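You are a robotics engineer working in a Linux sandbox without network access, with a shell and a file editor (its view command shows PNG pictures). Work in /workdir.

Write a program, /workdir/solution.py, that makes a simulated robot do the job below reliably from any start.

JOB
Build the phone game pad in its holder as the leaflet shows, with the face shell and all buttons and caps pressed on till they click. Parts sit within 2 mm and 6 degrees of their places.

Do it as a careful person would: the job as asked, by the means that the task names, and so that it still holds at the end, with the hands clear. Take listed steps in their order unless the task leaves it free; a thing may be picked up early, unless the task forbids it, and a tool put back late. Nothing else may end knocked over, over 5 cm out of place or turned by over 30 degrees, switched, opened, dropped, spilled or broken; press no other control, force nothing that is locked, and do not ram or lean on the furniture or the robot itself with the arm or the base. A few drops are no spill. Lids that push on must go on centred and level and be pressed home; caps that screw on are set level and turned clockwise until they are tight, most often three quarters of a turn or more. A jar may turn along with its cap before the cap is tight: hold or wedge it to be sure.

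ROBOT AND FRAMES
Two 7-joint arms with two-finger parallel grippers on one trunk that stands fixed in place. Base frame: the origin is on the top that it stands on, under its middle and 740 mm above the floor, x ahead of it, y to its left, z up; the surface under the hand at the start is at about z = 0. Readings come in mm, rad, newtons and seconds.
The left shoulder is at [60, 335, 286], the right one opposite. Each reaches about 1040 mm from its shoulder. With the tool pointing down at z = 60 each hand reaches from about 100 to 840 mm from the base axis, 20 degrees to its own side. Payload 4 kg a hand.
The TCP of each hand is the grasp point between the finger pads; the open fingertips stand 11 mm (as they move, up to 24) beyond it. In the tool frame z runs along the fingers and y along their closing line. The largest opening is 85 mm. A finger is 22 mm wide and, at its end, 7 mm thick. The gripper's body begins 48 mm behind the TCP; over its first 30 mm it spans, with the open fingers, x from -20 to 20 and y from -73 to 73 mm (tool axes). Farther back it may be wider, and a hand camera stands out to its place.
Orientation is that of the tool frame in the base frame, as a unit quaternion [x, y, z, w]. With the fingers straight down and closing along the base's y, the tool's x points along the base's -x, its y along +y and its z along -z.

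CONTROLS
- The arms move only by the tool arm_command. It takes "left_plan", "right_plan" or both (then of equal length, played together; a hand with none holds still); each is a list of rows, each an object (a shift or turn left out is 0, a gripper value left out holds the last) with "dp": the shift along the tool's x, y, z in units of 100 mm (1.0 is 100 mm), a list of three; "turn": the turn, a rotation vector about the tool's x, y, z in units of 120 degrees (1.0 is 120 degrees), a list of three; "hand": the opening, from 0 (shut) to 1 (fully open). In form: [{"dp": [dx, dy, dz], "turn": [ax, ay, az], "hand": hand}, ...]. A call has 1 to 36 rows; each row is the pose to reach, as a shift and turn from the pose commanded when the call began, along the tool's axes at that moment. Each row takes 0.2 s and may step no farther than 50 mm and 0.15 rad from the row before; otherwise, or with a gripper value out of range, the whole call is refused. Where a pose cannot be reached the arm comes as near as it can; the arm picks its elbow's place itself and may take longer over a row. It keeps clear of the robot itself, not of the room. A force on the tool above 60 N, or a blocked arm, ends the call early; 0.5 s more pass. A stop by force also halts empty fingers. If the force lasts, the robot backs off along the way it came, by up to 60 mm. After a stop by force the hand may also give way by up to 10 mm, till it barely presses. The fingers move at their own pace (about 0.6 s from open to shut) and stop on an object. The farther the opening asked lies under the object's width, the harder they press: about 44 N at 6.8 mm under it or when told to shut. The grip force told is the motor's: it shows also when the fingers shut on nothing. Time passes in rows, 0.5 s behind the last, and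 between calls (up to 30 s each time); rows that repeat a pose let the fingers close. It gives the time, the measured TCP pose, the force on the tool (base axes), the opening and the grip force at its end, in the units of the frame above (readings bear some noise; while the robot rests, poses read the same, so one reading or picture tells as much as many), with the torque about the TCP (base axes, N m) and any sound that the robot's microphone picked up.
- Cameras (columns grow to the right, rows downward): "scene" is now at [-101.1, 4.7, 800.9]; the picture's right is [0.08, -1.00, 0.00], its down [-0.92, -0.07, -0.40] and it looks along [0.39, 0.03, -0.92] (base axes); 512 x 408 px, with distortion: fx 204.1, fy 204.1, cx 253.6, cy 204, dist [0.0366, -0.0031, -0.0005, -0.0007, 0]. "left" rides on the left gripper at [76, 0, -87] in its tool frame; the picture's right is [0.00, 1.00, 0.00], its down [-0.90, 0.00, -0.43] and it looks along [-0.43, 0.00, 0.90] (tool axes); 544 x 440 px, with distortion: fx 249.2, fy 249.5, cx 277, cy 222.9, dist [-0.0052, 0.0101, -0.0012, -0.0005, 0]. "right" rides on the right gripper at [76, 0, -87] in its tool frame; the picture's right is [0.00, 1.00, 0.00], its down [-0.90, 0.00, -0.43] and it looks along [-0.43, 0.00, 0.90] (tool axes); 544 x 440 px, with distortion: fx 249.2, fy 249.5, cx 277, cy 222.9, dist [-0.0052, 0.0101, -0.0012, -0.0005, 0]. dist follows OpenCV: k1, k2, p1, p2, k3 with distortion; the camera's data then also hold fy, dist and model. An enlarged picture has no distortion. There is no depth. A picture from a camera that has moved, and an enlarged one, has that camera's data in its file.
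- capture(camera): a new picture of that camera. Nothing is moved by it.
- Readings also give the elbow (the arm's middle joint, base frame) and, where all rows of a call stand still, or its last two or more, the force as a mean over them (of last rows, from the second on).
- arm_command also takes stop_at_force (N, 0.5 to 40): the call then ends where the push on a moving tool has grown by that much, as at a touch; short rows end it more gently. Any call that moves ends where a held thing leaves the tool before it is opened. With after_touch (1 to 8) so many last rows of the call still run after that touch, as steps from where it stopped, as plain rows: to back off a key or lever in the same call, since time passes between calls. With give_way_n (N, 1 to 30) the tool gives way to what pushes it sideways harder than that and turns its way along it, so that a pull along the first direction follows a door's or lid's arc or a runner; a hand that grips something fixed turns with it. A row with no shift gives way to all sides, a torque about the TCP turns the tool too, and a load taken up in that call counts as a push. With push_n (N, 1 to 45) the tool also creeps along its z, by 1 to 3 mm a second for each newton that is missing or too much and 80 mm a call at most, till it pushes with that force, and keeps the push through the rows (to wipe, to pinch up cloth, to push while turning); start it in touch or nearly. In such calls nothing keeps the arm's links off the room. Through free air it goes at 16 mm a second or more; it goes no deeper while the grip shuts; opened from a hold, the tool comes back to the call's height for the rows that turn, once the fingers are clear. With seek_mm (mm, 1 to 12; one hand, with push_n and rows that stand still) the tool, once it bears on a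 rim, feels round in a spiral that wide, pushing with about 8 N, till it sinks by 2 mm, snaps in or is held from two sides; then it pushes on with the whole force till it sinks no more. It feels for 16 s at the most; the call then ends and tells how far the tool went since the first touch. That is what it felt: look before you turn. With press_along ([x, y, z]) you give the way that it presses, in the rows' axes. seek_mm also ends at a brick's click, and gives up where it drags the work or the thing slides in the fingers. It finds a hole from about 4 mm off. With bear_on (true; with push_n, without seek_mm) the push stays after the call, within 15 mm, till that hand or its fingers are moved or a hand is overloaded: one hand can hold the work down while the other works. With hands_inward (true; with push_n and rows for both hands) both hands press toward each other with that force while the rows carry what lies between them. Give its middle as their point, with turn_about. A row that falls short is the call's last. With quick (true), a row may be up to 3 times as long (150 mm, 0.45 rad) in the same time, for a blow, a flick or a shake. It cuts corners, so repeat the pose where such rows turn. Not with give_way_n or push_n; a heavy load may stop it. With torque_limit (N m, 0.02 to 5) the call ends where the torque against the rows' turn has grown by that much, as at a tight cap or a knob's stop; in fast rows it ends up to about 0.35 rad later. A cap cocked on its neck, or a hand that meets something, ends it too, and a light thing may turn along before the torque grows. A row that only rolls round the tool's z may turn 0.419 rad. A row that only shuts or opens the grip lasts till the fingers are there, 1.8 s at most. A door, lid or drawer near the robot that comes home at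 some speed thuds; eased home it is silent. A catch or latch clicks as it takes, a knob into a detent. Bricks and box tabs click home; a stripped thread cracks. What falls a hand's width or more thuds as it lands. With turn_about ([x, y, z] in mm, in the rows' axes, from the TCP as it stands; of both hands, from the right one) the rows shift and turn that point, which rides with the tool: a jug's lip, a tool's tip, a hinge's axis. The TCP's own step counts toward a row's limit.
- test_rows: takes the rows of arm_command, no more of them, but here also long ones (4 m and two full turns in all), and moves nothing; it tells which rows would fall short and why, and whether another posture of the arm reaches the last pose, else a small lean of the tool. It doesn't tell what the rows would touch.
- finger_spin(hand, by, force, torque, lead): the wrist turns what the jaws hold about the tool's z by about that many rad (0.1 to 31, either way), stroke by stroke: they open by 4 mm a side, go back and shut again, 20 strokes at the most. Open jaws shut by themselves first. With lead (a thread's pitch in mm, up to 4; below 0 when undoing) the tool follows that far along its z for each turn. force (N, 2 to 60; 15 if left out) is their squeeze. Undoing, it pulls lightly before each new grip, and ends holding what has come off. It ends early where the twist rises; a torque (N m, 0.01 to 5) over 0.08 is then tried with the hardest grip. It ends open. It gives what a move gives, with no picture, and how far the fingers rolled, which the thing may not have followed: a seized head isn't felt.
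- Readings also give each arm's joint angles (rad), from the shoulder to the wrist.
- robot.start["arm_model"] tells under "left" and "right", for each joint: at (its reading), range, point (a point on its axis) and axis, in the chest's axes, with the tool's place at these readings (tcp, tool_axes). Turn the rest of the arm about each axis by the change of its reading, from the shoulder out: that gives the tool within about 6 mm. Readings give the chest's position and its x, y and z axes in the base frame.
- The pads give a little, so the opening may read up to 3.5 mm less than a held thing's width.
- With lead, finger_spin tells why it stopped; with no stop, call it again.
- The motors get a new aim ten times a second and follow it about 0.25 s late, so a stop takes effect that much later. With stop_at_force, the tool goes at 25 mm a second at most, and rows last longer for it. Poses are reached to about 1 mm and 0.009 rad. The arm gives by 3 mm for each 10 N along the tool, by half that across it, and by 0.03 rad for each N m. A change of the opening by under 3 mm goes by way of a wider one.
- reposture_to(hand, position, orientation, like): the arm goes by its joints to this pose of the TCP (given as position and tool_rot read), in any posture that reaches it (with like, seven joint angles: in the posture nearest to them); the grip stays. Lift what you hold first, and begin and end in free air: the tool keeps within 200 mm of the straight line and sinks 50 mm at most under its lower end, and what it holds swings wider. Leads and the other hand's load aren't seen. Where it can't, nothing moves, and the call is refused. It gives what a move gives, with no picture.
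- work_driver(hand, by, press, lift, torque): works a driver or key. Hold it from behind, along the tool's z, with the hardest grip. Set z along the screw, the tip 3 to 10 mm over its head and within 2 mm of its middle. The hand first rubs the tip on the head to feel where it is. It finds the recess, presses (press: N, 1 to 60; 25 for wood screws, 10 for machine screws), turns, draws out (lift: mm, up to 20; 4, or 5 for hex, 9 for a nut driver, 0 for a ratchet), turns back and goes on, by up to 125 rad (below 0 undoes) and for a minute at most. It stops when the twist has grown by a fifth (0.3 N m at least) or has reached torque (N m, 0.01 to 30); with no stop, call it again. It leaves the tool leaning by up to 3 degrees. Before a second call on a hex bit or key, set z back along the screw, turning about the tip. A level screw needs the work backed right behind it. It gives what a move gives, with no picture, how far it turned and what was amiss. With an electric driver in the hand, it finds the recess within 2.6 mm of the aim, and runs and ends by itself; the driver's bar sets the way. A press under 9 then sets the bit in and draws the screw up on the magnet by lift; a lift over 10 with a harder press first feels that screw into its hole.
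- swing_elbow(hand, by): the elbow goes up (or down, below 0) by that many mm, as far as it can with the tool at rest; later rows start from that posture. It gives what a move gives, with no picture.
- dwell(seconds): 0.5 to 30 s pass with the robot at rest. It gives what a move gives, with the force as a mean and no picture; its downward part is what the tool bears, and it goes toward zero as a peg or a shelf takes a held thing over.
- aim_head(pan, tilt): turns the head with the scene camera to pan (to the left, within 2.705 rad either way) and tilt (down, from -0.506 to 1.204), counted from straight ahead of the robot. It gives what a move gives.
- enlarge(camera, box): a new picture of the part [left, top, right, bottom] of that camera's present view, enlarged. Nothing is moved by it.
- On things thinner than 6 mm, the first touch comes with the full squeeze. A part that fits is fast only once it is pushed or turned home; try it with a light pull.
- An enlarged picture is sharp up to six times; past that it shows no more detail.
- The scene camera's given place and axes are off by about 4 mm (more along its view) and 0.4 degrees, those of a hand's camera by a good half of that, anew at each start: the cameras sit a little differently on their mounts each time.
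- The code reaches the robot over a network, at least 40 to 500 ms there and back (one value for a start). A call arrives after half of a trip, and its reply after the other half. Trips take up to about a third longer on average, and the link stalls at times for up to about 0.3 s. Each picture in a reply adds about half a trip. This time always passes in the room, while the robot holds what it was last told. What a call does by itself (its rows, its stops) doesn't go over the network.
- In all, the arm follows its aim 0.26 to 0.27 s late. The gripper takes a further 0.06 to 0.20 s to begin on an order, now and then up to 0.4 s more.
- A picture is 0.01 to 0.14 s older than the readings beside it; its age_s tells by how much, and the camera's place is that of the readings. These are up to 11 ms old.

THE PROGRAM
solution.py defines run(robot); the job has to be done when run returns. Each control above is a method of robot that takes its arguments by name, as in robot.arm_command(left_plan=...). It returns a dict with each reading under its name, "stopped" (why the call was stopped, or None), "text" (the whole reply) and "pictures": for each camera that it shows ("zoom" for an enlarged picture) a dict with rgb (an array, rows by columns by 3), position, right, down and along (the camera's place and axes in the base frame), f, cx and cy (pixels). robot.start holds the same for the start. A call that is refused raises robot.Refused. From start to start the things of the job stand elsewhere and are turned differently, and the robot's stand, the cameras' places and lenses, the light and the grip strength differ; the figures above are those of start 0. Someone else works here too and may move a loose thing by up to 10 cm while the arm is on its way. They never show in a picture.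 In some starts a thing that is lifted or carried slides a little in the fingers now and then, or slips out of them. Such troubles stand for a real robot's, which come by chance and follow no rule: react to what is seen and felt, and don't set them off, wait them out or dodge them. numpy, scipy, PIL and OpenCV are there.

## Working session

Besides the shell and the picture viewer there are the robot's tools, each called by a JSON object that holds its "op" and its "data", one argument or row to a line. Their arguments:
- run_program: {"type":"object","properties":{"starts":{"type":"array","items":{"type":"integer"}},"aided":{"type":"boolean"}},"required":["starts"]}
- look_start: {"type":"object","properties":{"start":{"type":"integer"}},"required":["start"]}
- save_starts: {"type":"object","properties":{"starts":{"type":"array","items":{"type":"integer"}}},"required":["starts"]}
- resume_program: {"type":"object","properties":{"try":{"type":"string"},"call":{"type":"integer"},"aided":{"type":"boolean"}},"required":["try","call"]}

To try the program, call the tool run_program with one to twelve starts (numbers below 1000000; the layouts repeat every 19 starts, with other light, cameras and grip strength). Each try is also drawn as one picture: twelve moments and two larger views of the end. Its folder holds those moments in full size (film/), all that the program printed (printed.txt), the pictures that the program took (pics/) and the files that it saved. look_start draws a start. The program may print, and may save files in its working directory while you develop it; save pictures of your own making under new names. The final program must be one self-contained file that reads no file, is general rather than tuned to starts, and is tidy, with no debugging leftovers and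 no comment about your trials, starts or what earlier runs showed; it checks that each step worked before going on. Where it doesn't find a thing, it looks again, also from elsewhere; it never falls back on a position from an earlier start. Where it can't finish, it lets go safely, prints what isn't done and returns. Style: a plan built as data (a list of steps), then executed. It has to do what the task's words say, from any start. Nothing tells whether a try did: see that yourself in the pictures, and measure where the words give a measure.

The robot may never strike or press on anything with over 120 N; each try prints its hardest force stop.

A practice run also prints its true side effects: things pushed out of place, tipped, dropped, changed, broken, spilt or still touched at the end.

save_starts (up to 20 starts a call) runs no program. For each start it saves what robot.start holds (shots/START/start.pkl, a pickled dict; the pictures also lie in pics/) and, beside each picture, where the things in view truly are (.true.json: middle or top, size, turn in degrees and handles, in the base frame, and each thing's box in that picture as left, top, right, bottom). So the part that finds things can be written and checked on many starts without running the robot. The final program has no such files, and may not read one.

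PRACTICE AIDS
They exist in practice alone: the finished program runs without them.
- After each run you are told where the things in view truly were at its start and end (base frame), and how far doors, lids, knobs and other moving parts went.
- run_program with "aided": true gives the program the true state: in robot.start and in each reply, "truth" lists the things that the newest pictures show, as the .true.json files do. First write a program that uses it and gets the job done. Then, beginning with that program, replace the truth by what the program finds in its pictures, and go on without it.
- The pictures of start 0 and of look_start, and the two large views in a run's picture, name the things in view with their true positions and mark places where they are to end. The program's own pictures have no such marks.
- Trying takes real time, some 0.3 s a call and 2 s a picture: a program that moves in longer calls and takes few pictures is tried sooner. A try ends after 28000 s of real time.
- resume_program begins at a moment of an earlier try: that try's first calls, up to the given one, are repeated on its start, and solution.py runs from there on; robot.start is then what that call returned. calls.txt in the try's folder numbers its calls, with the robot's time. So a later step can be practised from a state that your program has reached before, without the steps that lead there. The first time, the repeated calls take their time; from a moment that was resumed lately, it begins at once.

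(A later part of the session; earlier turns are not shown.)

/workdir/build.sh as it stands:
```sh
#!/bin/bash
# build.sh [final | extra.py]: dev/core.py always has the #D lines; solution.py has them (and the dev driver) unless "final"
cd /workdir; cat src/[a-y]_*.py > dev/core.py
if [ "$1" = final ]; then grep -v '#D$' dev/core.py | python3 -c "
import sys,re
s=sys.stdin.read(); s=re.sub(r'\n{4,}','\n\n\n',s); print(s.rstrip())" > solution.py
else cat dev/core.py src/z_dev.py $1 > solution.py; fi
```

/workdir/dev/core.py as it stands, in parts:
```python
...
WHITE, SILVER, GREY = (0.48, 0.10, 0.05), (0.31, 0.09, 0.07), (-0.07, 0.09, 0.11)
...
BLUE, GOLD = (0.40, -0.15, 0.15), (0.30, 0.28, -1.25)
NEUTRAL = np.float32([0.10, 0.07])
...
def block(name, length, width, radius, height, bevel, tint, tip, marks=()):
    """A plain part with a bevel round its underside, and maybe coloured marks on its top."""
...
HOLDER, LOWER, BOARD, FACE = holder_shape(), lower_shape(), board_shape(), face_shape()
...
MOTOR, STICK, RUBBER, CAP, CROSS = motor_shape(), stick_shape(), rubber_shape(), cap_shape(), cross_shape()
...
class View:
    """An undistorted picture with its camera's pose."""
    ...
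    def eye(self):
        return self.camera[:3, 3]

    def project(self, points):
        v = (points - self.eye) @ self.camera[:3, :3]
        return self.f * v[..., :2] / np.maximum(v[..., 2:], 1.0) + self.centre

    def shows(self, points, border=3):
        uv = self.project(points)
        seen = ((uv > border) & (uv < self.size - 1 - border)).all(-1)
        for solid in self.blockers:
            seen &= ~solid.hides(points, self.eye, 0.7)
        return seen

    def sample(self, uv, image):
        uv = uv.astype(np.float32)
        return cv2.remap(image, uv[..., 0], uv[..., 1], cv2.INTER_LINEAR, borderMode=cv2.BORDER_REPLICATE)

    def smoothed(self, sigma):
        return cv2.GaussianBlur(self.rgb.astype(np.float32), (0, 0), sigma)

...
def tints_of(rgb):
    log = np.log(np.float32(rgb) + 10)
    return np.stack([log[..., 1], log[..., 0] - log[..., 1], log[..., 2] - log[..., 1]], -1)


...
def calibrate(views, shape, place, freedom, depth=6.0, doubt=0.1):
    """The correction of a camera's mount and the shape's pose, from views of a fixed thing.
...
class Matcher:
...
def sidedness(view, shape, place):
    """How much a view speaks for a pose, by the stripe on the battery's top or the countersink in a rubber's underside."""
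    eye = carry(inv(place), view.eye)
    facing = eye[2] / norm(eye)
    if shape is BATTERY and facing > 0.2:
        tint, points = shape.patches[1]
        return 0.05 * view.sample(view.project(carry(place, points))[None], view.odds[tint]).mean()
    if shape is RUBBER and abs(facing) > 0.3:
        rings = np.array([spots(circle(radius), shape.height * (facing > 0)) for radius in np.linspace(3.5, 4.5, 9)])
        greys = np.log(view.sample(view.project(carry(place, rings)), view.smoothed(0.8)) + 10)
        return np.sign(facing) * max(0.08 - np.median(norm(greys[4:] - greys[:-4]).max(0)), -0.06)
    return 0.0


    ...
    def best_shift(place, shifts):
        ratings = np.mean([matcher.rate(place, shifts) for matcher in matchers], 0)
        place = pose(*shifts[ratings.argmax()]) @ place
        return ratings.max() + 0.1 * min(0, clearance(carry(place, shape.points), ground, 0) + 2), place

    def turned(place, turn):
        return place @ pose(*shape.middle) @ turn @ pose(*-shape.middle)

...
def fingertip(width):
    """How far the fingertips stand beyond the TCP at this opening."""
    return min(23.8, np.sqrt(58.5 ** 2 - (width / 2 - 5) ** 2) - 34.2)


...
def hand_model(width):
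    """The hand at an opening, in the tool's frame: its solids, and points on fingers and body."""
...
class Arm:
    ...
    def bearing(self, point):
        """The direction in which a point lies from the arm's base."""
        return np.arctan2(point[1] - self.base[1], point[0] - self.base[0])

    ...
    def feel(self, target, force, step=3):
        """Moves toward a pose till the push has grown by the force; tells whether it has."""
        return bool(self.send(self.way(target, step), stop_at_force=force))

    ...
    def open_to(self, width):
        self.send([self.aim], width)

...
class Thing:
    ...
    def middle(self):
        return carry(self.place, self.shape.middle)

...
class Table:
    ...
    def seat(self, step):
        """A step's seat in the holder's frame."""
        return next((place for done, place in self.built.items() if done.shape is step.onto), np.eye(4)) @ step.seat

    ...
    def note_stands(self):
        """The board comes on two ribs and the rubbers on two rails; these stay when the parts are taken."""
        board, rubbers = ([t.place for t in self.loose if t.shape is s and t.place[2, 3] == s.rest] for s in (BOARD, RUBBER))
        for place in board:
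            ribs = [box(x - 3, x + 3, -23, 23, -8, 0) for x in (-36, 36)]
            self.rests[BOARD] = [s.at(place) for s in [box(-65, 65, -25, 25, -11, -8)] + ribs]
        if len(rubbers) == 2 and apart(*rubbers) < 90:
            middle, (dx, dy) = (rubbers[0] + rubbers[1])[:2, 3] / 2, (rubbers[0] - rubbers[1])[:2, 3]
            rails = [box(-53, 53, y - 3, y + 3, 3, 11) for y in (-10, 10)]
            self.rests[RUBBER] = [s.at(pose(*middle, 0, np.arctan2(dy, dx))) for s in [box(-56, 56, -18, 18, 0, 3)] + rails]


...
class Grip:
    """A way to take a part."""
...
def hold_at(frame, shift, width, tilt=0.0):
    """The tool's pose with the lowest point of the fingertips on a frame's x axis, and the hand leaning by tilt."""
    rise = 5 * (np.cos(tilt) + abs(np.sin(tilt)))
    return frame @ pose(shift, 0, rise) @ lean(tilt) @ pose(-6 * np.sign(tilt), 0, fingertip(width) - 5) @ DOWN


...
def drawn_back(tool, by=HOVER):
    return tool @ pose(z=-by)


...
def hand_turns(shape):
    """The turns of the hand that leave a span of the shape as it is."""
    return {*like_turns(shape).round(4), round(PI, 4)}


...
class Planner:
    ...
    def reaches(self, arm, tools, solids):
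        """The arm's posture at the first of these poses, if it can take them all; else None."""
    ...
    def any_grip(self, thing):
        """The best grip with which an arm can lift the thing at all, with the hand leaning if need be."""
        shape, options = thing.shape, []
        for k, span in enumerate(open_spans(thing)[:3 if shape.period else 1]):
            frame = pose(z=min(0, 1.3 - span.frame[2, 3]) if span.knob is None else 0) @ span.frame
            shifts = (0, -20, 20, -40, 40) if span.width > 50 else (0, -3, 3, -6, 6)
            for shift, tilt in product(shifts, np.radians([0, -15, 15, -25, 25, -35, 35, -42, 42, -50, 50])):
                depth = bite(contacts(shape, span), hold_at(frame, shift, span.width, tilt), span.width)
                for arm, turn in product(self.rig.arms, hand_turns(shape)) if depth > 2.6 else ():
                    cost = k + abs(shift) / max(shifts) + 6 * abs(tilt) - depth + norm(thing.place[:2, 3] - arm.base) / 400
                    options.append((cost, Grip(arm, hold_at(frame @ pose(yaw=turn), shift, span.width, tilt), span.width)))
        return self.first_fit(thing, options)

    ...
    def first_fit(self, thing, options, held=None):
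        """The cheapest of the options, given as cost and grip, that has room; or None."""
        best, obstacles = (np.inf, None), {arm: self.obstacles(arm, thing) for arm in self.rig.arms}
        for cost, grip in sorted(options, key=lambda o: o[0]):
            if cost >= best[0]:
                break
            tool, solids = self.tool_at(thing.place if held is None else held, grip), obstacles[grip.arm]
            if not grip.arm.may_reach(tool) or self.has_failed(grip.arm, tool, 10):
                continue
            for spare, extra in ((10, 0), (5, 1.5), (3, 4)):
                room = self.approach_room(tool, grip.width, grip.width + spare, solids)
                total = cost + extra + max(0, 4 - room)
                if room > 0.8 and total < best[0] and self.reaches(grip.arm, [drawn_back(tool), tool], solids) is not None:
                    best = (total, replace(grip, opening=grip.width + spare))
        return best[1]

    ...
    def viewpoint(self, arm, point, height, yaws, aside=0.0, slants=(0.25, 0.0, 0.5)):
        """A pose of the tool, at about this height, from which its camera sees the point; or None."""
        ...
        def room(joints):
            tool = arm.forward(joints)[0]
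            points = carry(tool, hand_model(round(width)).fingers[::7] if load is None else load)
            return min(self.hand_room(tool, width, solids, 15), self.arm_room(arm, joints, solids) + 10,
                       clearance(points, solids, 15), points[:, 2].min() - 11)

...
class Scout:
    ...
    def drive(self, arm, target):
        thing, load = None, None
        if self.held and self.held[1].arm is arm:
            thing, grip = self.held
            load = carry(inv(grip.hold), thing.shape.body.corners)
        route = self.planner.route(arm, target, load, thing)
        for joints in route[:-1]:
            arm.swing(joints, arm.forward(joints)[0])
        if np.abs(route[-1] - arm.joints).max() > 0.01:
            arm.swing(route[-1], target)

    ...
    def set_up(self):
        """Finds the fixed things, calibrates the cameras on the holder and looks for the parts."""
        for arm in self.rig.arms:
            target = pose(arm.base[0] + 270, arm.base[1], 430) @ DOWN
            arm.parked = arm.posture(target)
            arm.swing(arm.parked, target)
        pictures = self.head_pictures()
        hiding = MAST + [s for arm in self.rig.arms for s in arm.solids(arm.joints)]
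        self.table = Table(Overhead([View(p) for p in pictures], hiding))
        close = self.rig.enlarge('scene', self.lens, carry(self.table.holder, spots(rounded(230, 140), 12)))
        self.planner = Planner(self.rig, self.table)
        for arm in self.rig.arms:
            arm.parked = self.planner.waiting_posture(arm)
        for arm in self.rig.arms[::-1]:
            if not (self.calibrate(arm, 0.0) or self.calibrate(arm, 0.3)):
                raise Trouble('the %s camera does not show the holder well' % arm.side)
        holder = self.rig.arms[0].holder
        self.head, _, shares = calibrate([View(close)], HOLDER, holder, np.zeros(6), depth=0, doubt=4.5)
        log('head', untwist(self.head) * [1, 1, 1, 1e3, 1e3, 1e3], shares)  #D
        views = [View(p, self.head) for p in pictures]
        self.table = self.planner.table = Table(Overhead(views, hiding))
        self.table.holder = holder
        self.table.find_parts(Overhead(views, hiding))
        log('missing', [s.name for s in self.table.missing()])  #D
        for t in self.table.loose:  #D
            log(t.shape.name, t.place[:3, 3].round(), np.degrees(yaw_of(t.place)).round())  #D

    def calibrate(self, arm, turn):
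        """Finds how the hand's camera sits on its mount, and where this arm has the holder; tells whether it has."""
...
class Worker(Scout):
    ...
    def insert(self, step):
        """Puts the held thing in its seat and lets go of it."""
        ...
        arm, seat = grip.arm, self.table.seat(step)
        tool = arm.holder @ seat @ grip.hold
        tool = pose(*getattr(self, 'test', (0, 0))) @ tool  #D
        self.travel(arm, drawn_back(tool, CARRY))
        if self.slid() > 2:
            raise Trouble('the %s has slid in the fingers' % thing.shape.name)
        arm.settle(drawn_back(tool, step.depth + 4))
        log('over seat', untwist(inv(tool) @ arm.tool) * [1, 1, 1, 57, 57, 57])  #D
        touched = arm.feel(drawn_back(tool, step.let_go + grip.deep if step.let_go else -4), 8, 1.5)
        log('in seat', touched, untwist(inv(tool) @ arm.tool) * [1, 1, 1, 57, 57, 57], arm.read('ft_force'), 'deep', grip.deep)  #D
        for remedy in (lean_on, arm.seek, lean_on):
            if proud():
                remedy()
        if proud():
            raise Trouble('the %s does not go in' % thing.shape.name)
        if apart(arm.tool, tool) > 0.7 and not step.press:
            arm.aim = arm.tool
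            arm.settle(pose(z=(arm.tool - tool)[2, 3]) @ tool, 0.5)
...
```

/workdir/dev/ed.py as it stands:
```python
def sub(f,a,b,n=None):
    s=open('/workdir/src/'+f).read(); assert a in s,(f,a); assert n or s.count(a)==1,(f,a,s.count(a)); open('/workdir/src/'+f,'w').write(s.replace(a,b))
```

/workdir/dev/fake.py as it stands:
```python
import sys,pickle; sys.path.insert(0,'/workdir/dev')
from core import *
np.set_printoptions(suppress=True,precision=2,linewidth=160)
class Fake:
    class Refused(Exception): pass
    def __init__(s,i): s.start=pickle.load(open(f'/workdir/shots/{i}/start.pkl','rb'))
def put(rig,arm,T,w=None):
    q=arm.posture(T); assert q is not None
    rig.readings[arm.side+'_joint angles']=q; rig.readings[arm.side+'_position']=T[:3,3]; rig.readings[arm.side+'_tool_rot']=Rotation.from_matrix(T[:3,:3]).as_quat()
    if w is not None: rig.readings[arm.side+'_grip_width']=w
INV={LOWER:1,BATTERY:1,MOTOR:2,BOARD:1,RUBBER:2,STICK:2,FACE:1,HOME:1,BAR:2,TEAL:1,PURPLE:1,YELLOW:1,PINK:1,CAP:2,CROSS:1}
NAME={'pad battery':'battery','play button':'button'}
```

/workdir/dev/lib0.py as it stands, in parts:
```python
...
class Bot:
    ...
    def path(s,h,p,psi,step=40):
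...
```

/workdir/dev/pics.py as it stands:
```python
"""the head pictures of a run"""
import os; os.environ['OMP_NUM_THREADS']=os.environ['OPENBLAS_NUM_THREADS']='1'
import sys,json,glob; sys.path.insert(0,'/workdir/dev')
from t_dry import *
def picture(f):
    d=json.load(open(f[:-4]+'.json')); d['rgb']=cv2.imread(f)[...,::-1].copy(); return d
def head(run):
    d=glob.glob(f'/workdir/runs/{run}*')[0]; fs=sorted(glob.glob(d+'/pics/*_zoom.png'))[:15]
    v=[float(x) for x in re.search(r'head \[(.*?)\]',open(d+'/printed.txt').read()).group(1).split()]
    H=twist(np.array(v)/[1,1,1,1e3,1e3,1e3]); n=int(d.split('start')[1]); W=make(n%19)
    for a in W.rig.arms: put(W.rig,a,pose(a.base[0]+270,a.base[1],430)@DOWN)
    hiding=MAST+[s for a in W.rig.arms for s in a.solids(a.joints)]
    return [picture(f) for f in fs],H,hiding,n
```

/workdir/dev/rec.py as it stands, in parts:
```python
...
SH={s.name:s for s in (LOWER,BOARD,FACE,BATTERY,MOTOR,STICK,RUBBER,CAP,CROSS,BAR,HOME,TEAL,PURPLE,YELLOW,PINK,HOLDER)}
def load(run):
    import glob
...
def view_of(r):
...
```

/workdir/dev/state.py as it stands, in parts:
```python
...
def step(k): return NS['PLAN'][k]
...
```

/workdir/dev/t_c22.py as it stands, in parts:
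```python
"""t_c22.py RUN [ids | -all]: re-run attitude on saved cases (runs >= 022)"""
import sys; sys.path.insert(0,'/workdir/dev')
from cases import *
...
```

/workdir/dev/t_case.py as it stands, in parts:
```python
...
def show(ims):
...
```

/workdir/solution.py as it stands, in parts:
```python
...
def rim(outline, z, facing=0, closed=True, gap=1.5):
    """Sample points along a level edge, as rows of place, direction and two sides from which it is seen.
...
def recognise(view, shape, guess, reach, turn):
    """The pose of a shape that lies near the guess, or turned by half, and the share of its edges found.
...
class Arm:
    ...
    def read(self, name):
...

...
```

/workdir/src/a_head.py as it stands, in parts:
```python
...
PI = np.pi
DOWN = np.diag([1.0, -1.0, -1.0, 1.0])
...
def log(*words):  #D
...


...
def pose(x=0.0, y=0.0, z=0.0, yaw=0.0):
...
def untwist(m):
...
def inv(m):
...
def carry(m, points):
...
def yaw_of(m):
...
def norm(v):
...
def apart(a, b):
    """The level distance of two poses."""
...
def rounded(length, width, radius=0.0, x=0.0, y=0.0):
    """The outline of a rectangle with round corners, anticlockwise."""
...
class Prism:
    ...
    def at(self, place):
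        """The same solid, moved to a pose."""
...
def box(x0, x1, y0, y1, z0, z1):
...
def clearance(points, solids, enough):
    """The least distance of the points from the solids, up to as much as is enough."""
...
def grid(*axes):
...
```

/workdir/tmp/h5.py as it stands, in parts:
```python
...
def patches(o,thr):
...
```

```bash
cd /workdir && for f in src/[a-g]_*.py; do grep -nv '#D$' $f | awk -v f=$(basename $f) '{l=$0; sub(/^[0-9]+:/,"",l); if (length(l)>120) print f":"$0}'; done
```

```text
a_head.py:229:                edges += [np.r_[a + (b - a) * (n + 0.5) / count, (b - a) / norm(b - a), sides.ravel()] for n in range(count)]
a_head.py:232:        points = grid(*[np.arange(low - 0.37 * step, high + step, step) for low, high in zip(corners.min(0), corners.max(0))])
b_parts.py:179:BATTERY = block('battery', 41.7, 27.7, 2, 7.6, 0.5, WHITE, 2.8, [(np.minimum(rounded(41.7, 27.7, 2), (-16.3, 14)), GOLD)])
c_vision.py:179:        greys = [view.sample(view.project(carry(place, points))[None], view.smoothed(1)).sum(-1) for points in shape.even]
c_vision.py:180:        marks = [tints_of(view.sample(view.project(carry(place, points))[None], view.rgb)) for _, points in shape.patches[1:]]
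c_vision.py:181:        doubt = 0.03 * half / PI + 3 * sum(grey.std() / grey.mean() for grey in greys) + sum(m[..., 2].mean() for m in marks)
c_vision.py:231:        shade, full, mirror = grid(np.linspace(-1.1, 0.3, 15), np.linspace(0.35, 1.45, 30), np.linspace(0, 1, 5)).reshape(-1, 3).T
c_vision.py:232:        hue = NEUTRAL + np.outer(full, tint[1:] - NEUTRAL) - np.outer(mirror * (1 if tint is SILVER else -0.5 * np.minimum(shade, 0)), NEUTRAL)
c_vision.py:264:    odds = np.array([view.shows(flat) * view.sample(view.project(flat), np.max(list(view.odds.values()), 0)) for view in views])
c_vision.py:331:    """How much a view speaks for a pose, by the stripe on the battery's top or the countersink in a rubber's underside."""
c_vision.py:360:            rating, place = max([(rating, place)] + [best_shift(turned(place, turn), shifts / 2) for turn in turns], key=first)
c_vision.py:378:    lies += [(lie, yaw) for lie in (np.eye(4), DOWN)[:2 - shape.large] for yaw in np.arange(0, shape.period or 0.1, 3.5 / shape.radius)]
c_vision.py:381:    guesses = [place for _, place in found[-7:]] + [seat for seat in seats if norm(carry(seat, shape.middle) - point) < 9]
e_table.py:20:        solids = shape.floor + shape.solids if finely else [shape.body] + [s for s in shape.solids if s.high > shape.height]
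e_table.py:153:        """The known solids that could be taken for a lost part, numbered from 1, and with 0 those that may hide them."""
e_table.py:157:        return [*enumerate(solids, 1)] + [(0, s.at(thing.place)) for thing in pad if thing.shape.large for s in thing.shape.floor]
e_table.py:162:        on_stand = shape.rest and abs(lowest - shape.rest) < 3 and clearance(middle[None], self.rests.get(shape, []), 12) < 12
e_table.py:192:        board, rubbers = ([t.place for t in self.loose if t.shape is s and t.place[2, 3] == s.rest] for s in (BOARD, RUBBER))
e_table.py:199:            self.rests[RUBBER] = [s.at(pose(*middle, 0, np.arctan2(dy, dx))) for s in [box(-56, 56, -18, 18, 0, 3)] + rails]
f_plan.py:74:    tips, reached = fingers[fingers[:, 2] > fingertip(width) - 7][::2], carry(inv(frame) @ thing.place, np.vstack(sides))
f_plan.py:77:    for tilt, shift, tip in product((0, 0.1, 0.2, -0.3, 0.33, 0.5, -0.6, 0.7), shifts, np.arange(top - 3, bottom - 6, -1.3)):
f_plan.py:106:    for (cost, knob), yaw in product(((9, shape.points), (12, surface[heights > heights.max() - 5.5])), np.arange(24) * PI / 12):
f_plan.py:147:        return any(a is arm and np.abs(t - tool)[:3, :3].max() < 0.2 and apart(t, tool) < within for a, t in self.failures)
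f_plan.py:193:            room = min(clearance(carry(seat @ hold, hand_model(round(w)).fingers), solids, 2.5) for w in (width, width + 3))
f_plan.py:223:                    cost = k + abs(shift) / max(shifts) + 6 * abs(tilt) - depth + norm(thing.place[:2, 3] - arm.base) / 400
f_plan.py:224:                    options.append((cost, Grip(arm, hold_at(frame @ pose(yaw=turn), shift, span.width, tilt), span.width)))
f_plan.py:254:                if room > 0.8 and total < best[0] and self.reaches(grip.arm, [drawn_back(tool), tool], solids) is not None:
f_plan.py:274:                cost = norm(spot - seat[:2, 3]) + 0.5 * norm(spot - arm.tool[:2, 3]) - 5 * min(room[i, j] - shape.radius, 50)
f_plan.py:276:                options += [(cost + (40 + 110 * thing.astray) * abs(yaw), *spot, 0, best + yaw) for yaw in np.arange(-5, 7) * PI / 6]
g_work.py:95:        arm.mat = np.median(tints_of(np.hstack([view.sample(view.project(around)[None], view.rgb) for view in views])[0]), 0)
g_work.py:102:            tool = self.planner.viewpoint(arm, point, height, arm.bearing(point) + np.array([0, 0.8, -0.8, 1.6, -1.6, 2.4, -2.4]))
g_work.py:216:        """Where a lost part may be, as points with a reach: where it was last seen, on the holder, then all over the table."""
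```

```bash
cd /workdir && cp dev/core.py tmp/core_before_tidy.py && cat > tmp/e14.py <<'EOF'
import sys; sys.path.insert(0,'/workdir/dev')
from ed import sub
sub('a_head.py','''                edges += [np.r_[a + (b - a) * (n + 0.5) / count, (b - a) / norm(b - a), sides.ravel()] for n in range(count)]
''','''                edges += [np.r_[a + (b - a) * (n + 0.5) / count, (b - a) / norm(b - a), sides.ravel()]
                          for n in range(count)]
''')
sub('a_head.py','''        points = grid(*[np.arange(low - 0.37 * step, high + step, step) for low, high in zip(corners.min(0), corners.max(0))])
''','''        points = grid(*[np.arange(low - 0.37 * step, high + step, step) for low, high in zip(*self.bounds)])
''')
sub('b_parts.py','''BATTERY = block('battery', 41.7, 27.7, 2, 7.6, 0.5, WHITE, 2.8, [(np.minimum(rounded(41.7, 27.7, 2), (-16.3, 14)), GOLD)])
''','''STRIPE = np.minimum(rounded(41.7, 27.7, 2), (-16.3, 14))
BATTERY = block('battery', 41.7, 27.7, 2, 7.6, 0.5, WHITE, 2.8, [(STRIPE, GOLD)])
''')
sub('c_vision.py','''    def smoothed(self, sigma):''','''    def at(self, points, image):
        """The values of a map of this picture where the points show."""
        return self.sample(self.project(points)[None], image)[0]

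    def smoothed(self, sigma):''')
sub('c_vision.py','''        greys = [view.sample(view.project(carry(place, points))[None], view.smoothed(1)).sum(-1) for points in shape.even]
        marks = [tints_of(view.sample(view.project(carry(place, points))[None], view.rgb)) for _, points in shape.patches[1:]]
        doubt = 0.03 * half / PI + 3 * sum(grey.std() / grey.mean() for grey in greys) + sum(m[..., 2].mean() for m in marks)
        found.append((share - doubt, place, share))
''','''        greys = [view.at(carry(place, points), view.smoothed(1)).sum(-1) for points in shape.even]
        blues = [tints_of(view.at(carry(place, points), view.rgb))[:, 2].mean() for _, points in shape.patches[1:]]
        doubt = 0.03 * half / PI + 3 * sum(grey.std() / grey.mean() for grey in greys) + sum(blues)
        found.append((share - doubt, place, share))
''')
sub('c_vision.py','''        shade, full, mirror = grid(np.linspace(-1.1, 0.3, 15), np.linspace(0.35, 1.45, 30), np.linspace(0, 1, 5)).reshape(-1, 3).T
        hue = NEUTRAL + np.outer(full, tint[1:] - NEUTRAL) - np.outer(mirror * (1 if tint is SILVER else -0.5 * np.minimum(shade, 0)), NEUTRAL)
''','''        lights = grid(np.linspace(-1.1, 0.3, 15), np.linspace(0.35, 1.45, 30), np.linspace(0, 1, 5))
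        shade, full, mirror = lights.reshape(-1, 3).T
        mirror *= 1 if tint is SILVER else -0.5 * np.minimum(shade, 0)
        hue = NEUTRAL + np.outer(full, tint[1:] - NEUTRAL) - np.outer(mirror, NEUTRAL)
''')
sub('c_vision.py','''    odds = np.array([view.shows(flat) * view.sample(view.project(flat), np.max(list(view.odds.values()), 0)) for view in views])
''','''    odds = np.array([view.shows(flat) * view.sample(view.project(flat), np.max([*view.odds.values()], 0))
                     for view in views])
''')
sub('c_vision.py','''    """How much a view speaks for a pose, by the stripe on the battery's top or the countersink in a rubber's underside."""
''','''    """How much a view speaks for a pose, by the stripe on the battery's top or the countersink under a rubber."""
''')
sub('c_vision.py','view.sample(view.project(carry(place, points))[None], view.odds[tint]).mean()','view.at(carry(place, points), view.odds[tint]).mean()')
sub('c_vision.py','''            rating, place = max([(rating, place)] + [best_shift(turned(place, turn), shifts / 2) for turn in turns], key=first)
''','''            steps = [best_shift(turned(place, turn), shifts / 2) for turn in turns]
            rating, place = max([(rating, place)] + steps, key=first)
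''')
sub('c_vision.py','''    lies += [(lie, yaw) for lie in (np.eye(4), DOWN)[:2 - shape.large] for yaw in np.arange(0, shape.period or 0.1, 3.5 / shape.radius)]
''','''    lies += product((np.eye(4), DOWN)[:2 - shape.large], np.arange(0, shape.period or 0.1, 3.5 / shape.radius))
''')
sub('c_vision.py','''    guesses = [place for _, place in found[-7:]] + [seat for seat in seats if norm(carry(seat, shape.middle) - point) < 9]
    rating, place = max(map(refined, guesses), key=first)
''','''    seats = [seat for seat in seats if norm(carry(seat, shape.middle) - point) < 9]
    rating, place = max(map(refined, [place for _, place in found[-7:]] + seats), key=first)
''')
sub('e_table.py','''        solids = shape.floor + shape.solids if finely else [shape.body] + [s for s in shape.solids if s.high > shape.height]
        return [solid.at(self.place) for solid in solids]
''','''        coarse = [shape.body] + [solid for solid in shape.solids if solid.high > shape.height]
        return [solid.at(self.place) for solid in (shape.floor + shape.solids if finely else coarse)]
''')
sub('e_table.py','''        """The known solids that could be taken for a lost part, numbered from 1, and with 0 those that may hide them."""
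''','''        """The known solids that could be taken for a lost part, numbered from 1; with 0, those that may hide them."""
''')
sub('e_table.py','''        return [*enumerate(solids, 1)] + [(0, s.at(thing.place)) for thing in pad if thing.shape.large for s in thing.shape.floor]
''','''        shells = [(0, solid.at(thing.place)) for thing in pad if thing.shape.large for solid in thing.shape.floor]
        return [*enumerate(solids, 1)] + shells
''')
sub('e_table.py','''        on_stand = shape.rest and abs(lowest - shape.rest) < 3 and clearance(middle[None], self.rests.get(shape, []), 12) < 12
''','''        on_stand = abs(lowest - shape.rest) < 3 and clearance(middle[None], self.rests.get(shape, []), 12) < 12
''')
sub('e_table.py','''        board, rubbers = ([t.place for t in self.loose if t.shape is s and t.place[2, 3] == s.rest] for s in (BOARD, RUBBER))
''','''        board, rubbers = ([thing.place for thing in self.loose if thing.shape is s and thing.place[2, 3] == s.rest]
                          for s in (BOARD, RUBBER))
''')
sub('e_table.py','''            rails = [box(-53, 53, y - 3, y + 3, 3, 11) for y in (-10, 10)]
            self.rests[RUBBER] = [s.at(pose(*middle, 0, np.arctan2(dy, dx))) for s in [box(-56, 56, -18, 18, 0, 3)] + rails]
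''','''            stand = [box(-56, 56, -18, 18, 0, 3)] + [box(-53, 53, y - 3, y + 3, 3, 11) for y in (-10, 10)]
            self.rests[RUBBER] = [s.at(pose(*middle, 0, np.arctan2(dy, dx))) for s in stand]
''')
sub('f_plan.py','''    tips, reached = fingers[fingers[:, 2] > fingertip(width) - 7][::2], carry(inv(frame) @ thing.place, np.vstack(sides))
''','''    tips = fingers[fingers[:, 2] > fingertip(width) - 7][::2]
    reached = carry(inv(frame) @ thing.place, np.vstack(sides))
''')
sub('f_plan.py','''    for tilt, shift, tip in product((0, 0.1, 0.2, -0.3, 0.33, 0.5, -0.6, 0.7), shifts, np.arange(top - 3, bottom - 6, -1.3)):
''','''    tilts = (0, 0.1, 0.2, -0.3, 0.33, 0.5, -0.6, 0.7)
    for tilt, shift, tip in product(tilts, shifts, np.arange(top - 3, bottom - 6, -1.3)):
''')
sub('f_plan.py','''    for (cost, knob), yaw in product(((9, shape.points), (12, surface[heights > heights.max() - 5.5])), np.arange(24) * PI / 12):
''','''    knobs = (9, shape.points), (12, surface[heights > heights.max() - 5.5])
    for (cost, knob), yaw in product(knobs, np.arange(24) * PI / 12):
''')
sub('f_plan.py','''        return any(a is arm and np.abs(t - tool)[:3, :3].max() < 0.2 and apart(t, tool) < within for a, t in self.failures)
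''','''        return any(failed is arm and np.abs(place - tool)[:3, :3].max() < 0.2 and apart(place, tool) < within
                   for failed, place in self.failures)
''')
sub('f_plan.py','''            room = min(clearance(carry(seat @ hold, hand_model(round(w)).fingers), solids, 2.5) for w in (width, width + 3))
''','''            room = min(clearance(carry(seat @ hold, hand_model(round(opening)).fingers), solids, 2.5)
                       for opening in (width, width + 3))
''')
sub('f_plan.py','''                for arm, turn in product(self.rig.arms, hand_turns(shape)) if depth > 2.6 else ():
                    cost = k + abs(shift) / max(shifts) + 6 * abs(tilt) - depth + norm(thing.place[:2, 3] - arm.base) / 400
                    options.append((cost, Grip(arm, hold_at(frame @ pose(yaw=turn), shift, span.width, tilt), span.width)))
''','''                cost = k + abs(shift) / max(shifts) + 6 * abs(tilt) - depth
                for arm, turn in product(self.rig.arms, hand_turns(shape)) if depth > 2.6 else ():
                    hold = hold_at(frame @ pose(yaw=turn), shift, span.width, tilt)
                    options.append((cost + norm(thing.place[:2, 3] - arm.base) / 400, Grip(arm, hold, span.width)))
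''')
sub('f_plan.py','''                total = cost + extra + max(0, 4 - room)
                if room > 0.8 and total < best[0] and self.reaches(grip.arm, [drawn_back(tool), tool], solids) is not None:
''','''                total = cost + extra + max(0, 4 - room) if room > 0.8 else np.inf
                if total < best[0] and self.reaches(grip.arm, [drawn_back(tool), tool], solids) is not None:
''')
sub('f_plan.py','''                cost = norm(spot - seat[:2, 3]) + 0.5 * norm(spot - arm.tool[:2, 3]) - 5 * min(room[i, j] - shape.radius, 50)
                best = arm.bearing(spot) if thing.astray else yaw_of(arm.tool)
                options += [(cost + (40 + 110 * thing.astray) * abs(yaw), *spot, 0, best + yaw) for yaw in np.arange(-5, 7) * PI / 6]
''','''                way = norm(spot - seat[:2, 3]) + 0.5 * norm(spot - arm.tool[:2, 3])
                cost = way - 5 * min(room[i, j] - shape.radius, 50)
                best, rate = (arm.bearing(spot), 150) if thing.astray else (yaw_of(arm.tool), 40)
                options += [(cost + rate * abs(yaw), *spot, 0, best + yaw) for yaw in np.arange(-5, 7) * PI / 6]
''')
sub('g_work.py','''        arm.mat = np.median(tints_of(np.hstack([view.sample(view.project(around)[None], view.rgb) for view in views])[0]), 0)
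''','''        arm.mat = np.median(tints_of(np.vstack([view.at(around, view.rgb) for view in views])), 0)
''')
sub('g_work.py','''            tool = self.planner.viewpoint(arm, point, height, arm.bearing(point) + np.array([0, 0.8, -0.8, 1.6, -1.6, 2.4, -2.4]))
''','''            yaws = arm.bearing(point) + np.array([0, 0.8, -0.8, 1.6, -1.6, 2.4, -2.4])
            tool = self.planner.viewpoint(arm, point, height, yaws)
''')
sub('g_work.py','''        """Where a lost part may be, as points with a reach: where it was last seen, on the holder, then all over the table."""
''','''        """Where a lost part may be, as points with a reach: where it was last seen, on the holder, then anywhere.

        Before the last, the table is looked over from above, which may turn the part up.
        """
''')
sub('g_work.py','''        self.head, _, shares = calibrate([View(close)], HOLDER, holder, np.zeros(6), depth=0, doubt=4.5)
        log('head', untwist(self.head) * [1, 1, 1, 1e3, 1e3, 1e3], shares)  #D
''','''        self.head = calibrate([View(close)], HOLDER, holder, np.zeros(6), depth=0, doubt=4.5)[0]
        log('head', untwist(self.head) * [1, 1, 1, 1e3, 1e3, 1e3])  #D
''')
sub('g_work.py','''        thing, grip = self.held
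        self.held = None
        grip.arm.open_to(grip.width + spare)
''','''        grip, self.held = self.held[1], None
        grip.arm.open_to(grip.width + spare)
''')
sub('g_work.py','''        touched = arm.feel(drawn_back(tool, step.let_go + grip.deep if step.let_go else -4), 8, 1.5)
        log('in seat', touched, untwist''','''        arm.feel(drawn_back(tool, step.let_go + grip.deep if step.let_go else -4), 8, 1.5)
        log('in seat', untwist''')
EOF
python3 tmp/e14.py && ./build.sh final && python3 dev/lint.py && awk 'length>120' solution.py && cat dev/t_c22.py | cut -c1-200 | head -30
```

```text
unused ['__post_init__', 'run']
2326 lines; >120: 0 max 120
"""t_c22.py RUN [ids | -all]: re-run attitude on saved cases (runs >= 022)"""
import sys; sys.path.insert(0,'/workdir/dev')
from cases import *
cv2.setNumThreads(1)
def work(c):
    shape=c['S']; t=time.time(); vs=views_of(c); LOG.clear(); T=table_of(c)
    if hasattr(T,'cover'):
        for v in vs: v.blockers=v.blockers+T.cover
    found=[]
    for lead in [*gather(vs,shape,c['point'],c['reach'],T.fixed(True)),c['point']]:
        place,m=attitude(vs,shape,lead,T.ground,T.open_seats())
        if not T.has(Thing(shape,place)):
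            found.append((place,m))
            if m>0.74: break
    if not found: print(c['id'],'none'); return []
    place,m=max(found,key=lambda f:f[1]); mid=carry(place,shape.middle); tilt=np.degrees(tilt_of(place))
    old=c['found'][0] if c['found'] else None
    print(c['id'],shape.name[:8],'R%d'%c['reach'],'m %.2f tilt %.0f low %.1f'%(m,tilt,carry(place,shape.points)[:,2].min()),
      '| old m %.2f tilt %.0f'%(old[1],np.degrees(tilt_of(old[0]))) if old else '', '| true err %.1f tilt %s'%(norm(mid-c['true'][0]),c['true'][1]) if c['true'] else '', 't %.0f'%(time.time()-t),flush
    return [pic(v,shape,place) for v in (vs*3)[:3]]+[pic(vs[0],shape,place,True)]
if __name__=='__main__':
    C=cases(sys.argv[1]); ids=sys.argv[2:]
    if ids==['-l']:
        for c in C:
            f=c['found'][0] if c['found'] else None
            print(c['id'],c['shape'][:8],'R%d'%c['reach'],'m %.2f tilt %.0f z %.0f'%(f[1],np.degrees(tilt_of(f[0])),carry(f[0],c['S'].middle)[2]) if f else '-', 'true %s z %s'%(c['true'][1],c['true'][
        sys.exit()
    C=[c for c in C if c['id'] in ids or '-all' in ids and c['reach']<100]
    from multiprocessing import Pool
    show(sum(Pool(2).map(work,C,1),[]))
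```

```bash
cd /workdir && ./build.sh && timeout 100 python3 dev/t_c22.py 023 -l | grep -v R125 | cut -c1-100 | head -30; timeout 100 python3 dev/t_dry.py 16 2 | cut -c1-200
```

```text
306:27 rumble m R27 m 0.68 tilt 6 z 19 
308:18 lower sh R84 m 0.84 tilt 1 z 5 
309:36 circuit  R82 m 0.79 tilt 15 z 8 
309:39 circuit  R82 m 0.85 tilt 0 z 0 
309:90 directio R27 m 0.81 tilt 1 z 8 
310:17 lower sh R84 m 0.76 tilt 10 z 16 
310:20 lower sh R84 m 0.78 tilt 2 z 5 
310:28 lower sh R84 m 0.76 tilt 1 z 6 
310:56 stick mo R30 - 
310:71 stick mo R30 m 0.48 tilt 100 z 46 
310:74 stick mo R24 m 0.39 tilt 92 z 37 
310:77 stick mo R30 m 0.35 tilt 91 z 12 
310:86 stick mo R24 m 0.34 tilt 59 z 23 
310:95 stick mo R24 m 0.64 tilt 128 z 7 
310:98 stick mo R24 m 0.74 tilt 1 z 8 
316:16 lower sh R84 m 0.92 tilt 0 z 6 
316:33 rumble m R27 m 0.74 tilt 2 z 5 
317:18 battery R38 m 0.87 tilt 0 z 4 
317:23 battery R38 m 0.79 tilt 1 z 5 
319:41 face she R84 m 0.97 tilt 0 z 8 
320:45 rumble m R30 m 0.32 tilt 159 z 7 
320:48 rumble m R30 m 0.47 tilt 162 z 4 
320:51 rumble m R30 m 0.38 tilt 155 z 7 
320:60 rumble m R27 m 0.75 tilt 2 z 5 
321:38 stick mo R24 m -0.06 tilt 106 z 13 
321:44 stick mo R24 m 0.69 tilt 3 z 8 
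16 sim 721 s cpu 9 s R L L*rumbl(t14) R L*rumbl(t35) L L L*conta(t0) R L L*stick(t25) R L R L L L*shoul(t14) L L L L L R R L
2 sim 606 s cpu 7 s L L L R*rumbl(t25) R L L L R L L*face (t0) L L L R*shoul(t14) R R R R L L L R
```

```bash
cd /workdir && timeout 300 python3 dev/t_c22.py 023 310:95 317:18 309:90 316:33 | cut -c1-140; cat > tmp/h8.py <<'EOF'
import sys; sys.path.insert(0,'/workdir/dev'); sys.path.insert(0,'/workdir/tmp')
from pics import *
from rec import load,view_of
import core_before_tidy as old
R=load('023_start320'); t=open('runs/023_start320/printed.txt').read()
for m in list(re.finditer(r'inspect (\d+) (.*?) \[(.*?)\] (\S+)',t))[:5]:
    v=view_of(R[int(m[1])]); S=SH[m[2]]; g=pose(*map(float,m[3].split()),np.radians(float(m[4]))); So=[s for s in vars(old).values() if isinstance(s,old.Shape) and s.name==S.name][0]
    a=recognise(v,S,g,12,0.2); b=old.recognise(v,So,g,12,0.2); print(S.name,np.abs(a[0]-b[0]).max(),a[1]-b[1])
v=view_of(R[0]); print(np.median(tints_of(np.vstack([v.at(carry(g,rim(rounded(240, 150), 0, gap=5)[:, :3]), v.rgb)]*2)), 0))
EOF
timeout 200 python3 tmp/h8.py | grep -v recognise; ./build.sh final && python3 dev/lint.py && cp -r src tmp/src_run025 && cp solution.py tmp/final_025.py
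```

```text
309:90 directio R27 m 0.82 tilt 1 low 0.3 | old m 0.81 tilt 1  t 10
310:95 stick mo R24 m 0.58 tilt 128 low -0.0 | old m 0.64 tilt 128  t 15
317:18 battery R38 m 0.88 tilt 0 low 0.4 | old m 0.87 tilt 0  t 9
316:33 rumble m R27 m 0.73 tilt 2 low 0.4 | old m 0.74 tilt 2  t 28
lower shell 0.0 0.0
battery 0.0 0.0
rumble motor 0.0 0.0
rumble motor 0.0 0.0
rumble motor 0.0 0.0
[ 4.3  -0.04  0.  ]
unused ['run', '__post_init__']
2326 lines; >120: 0 max 120
```

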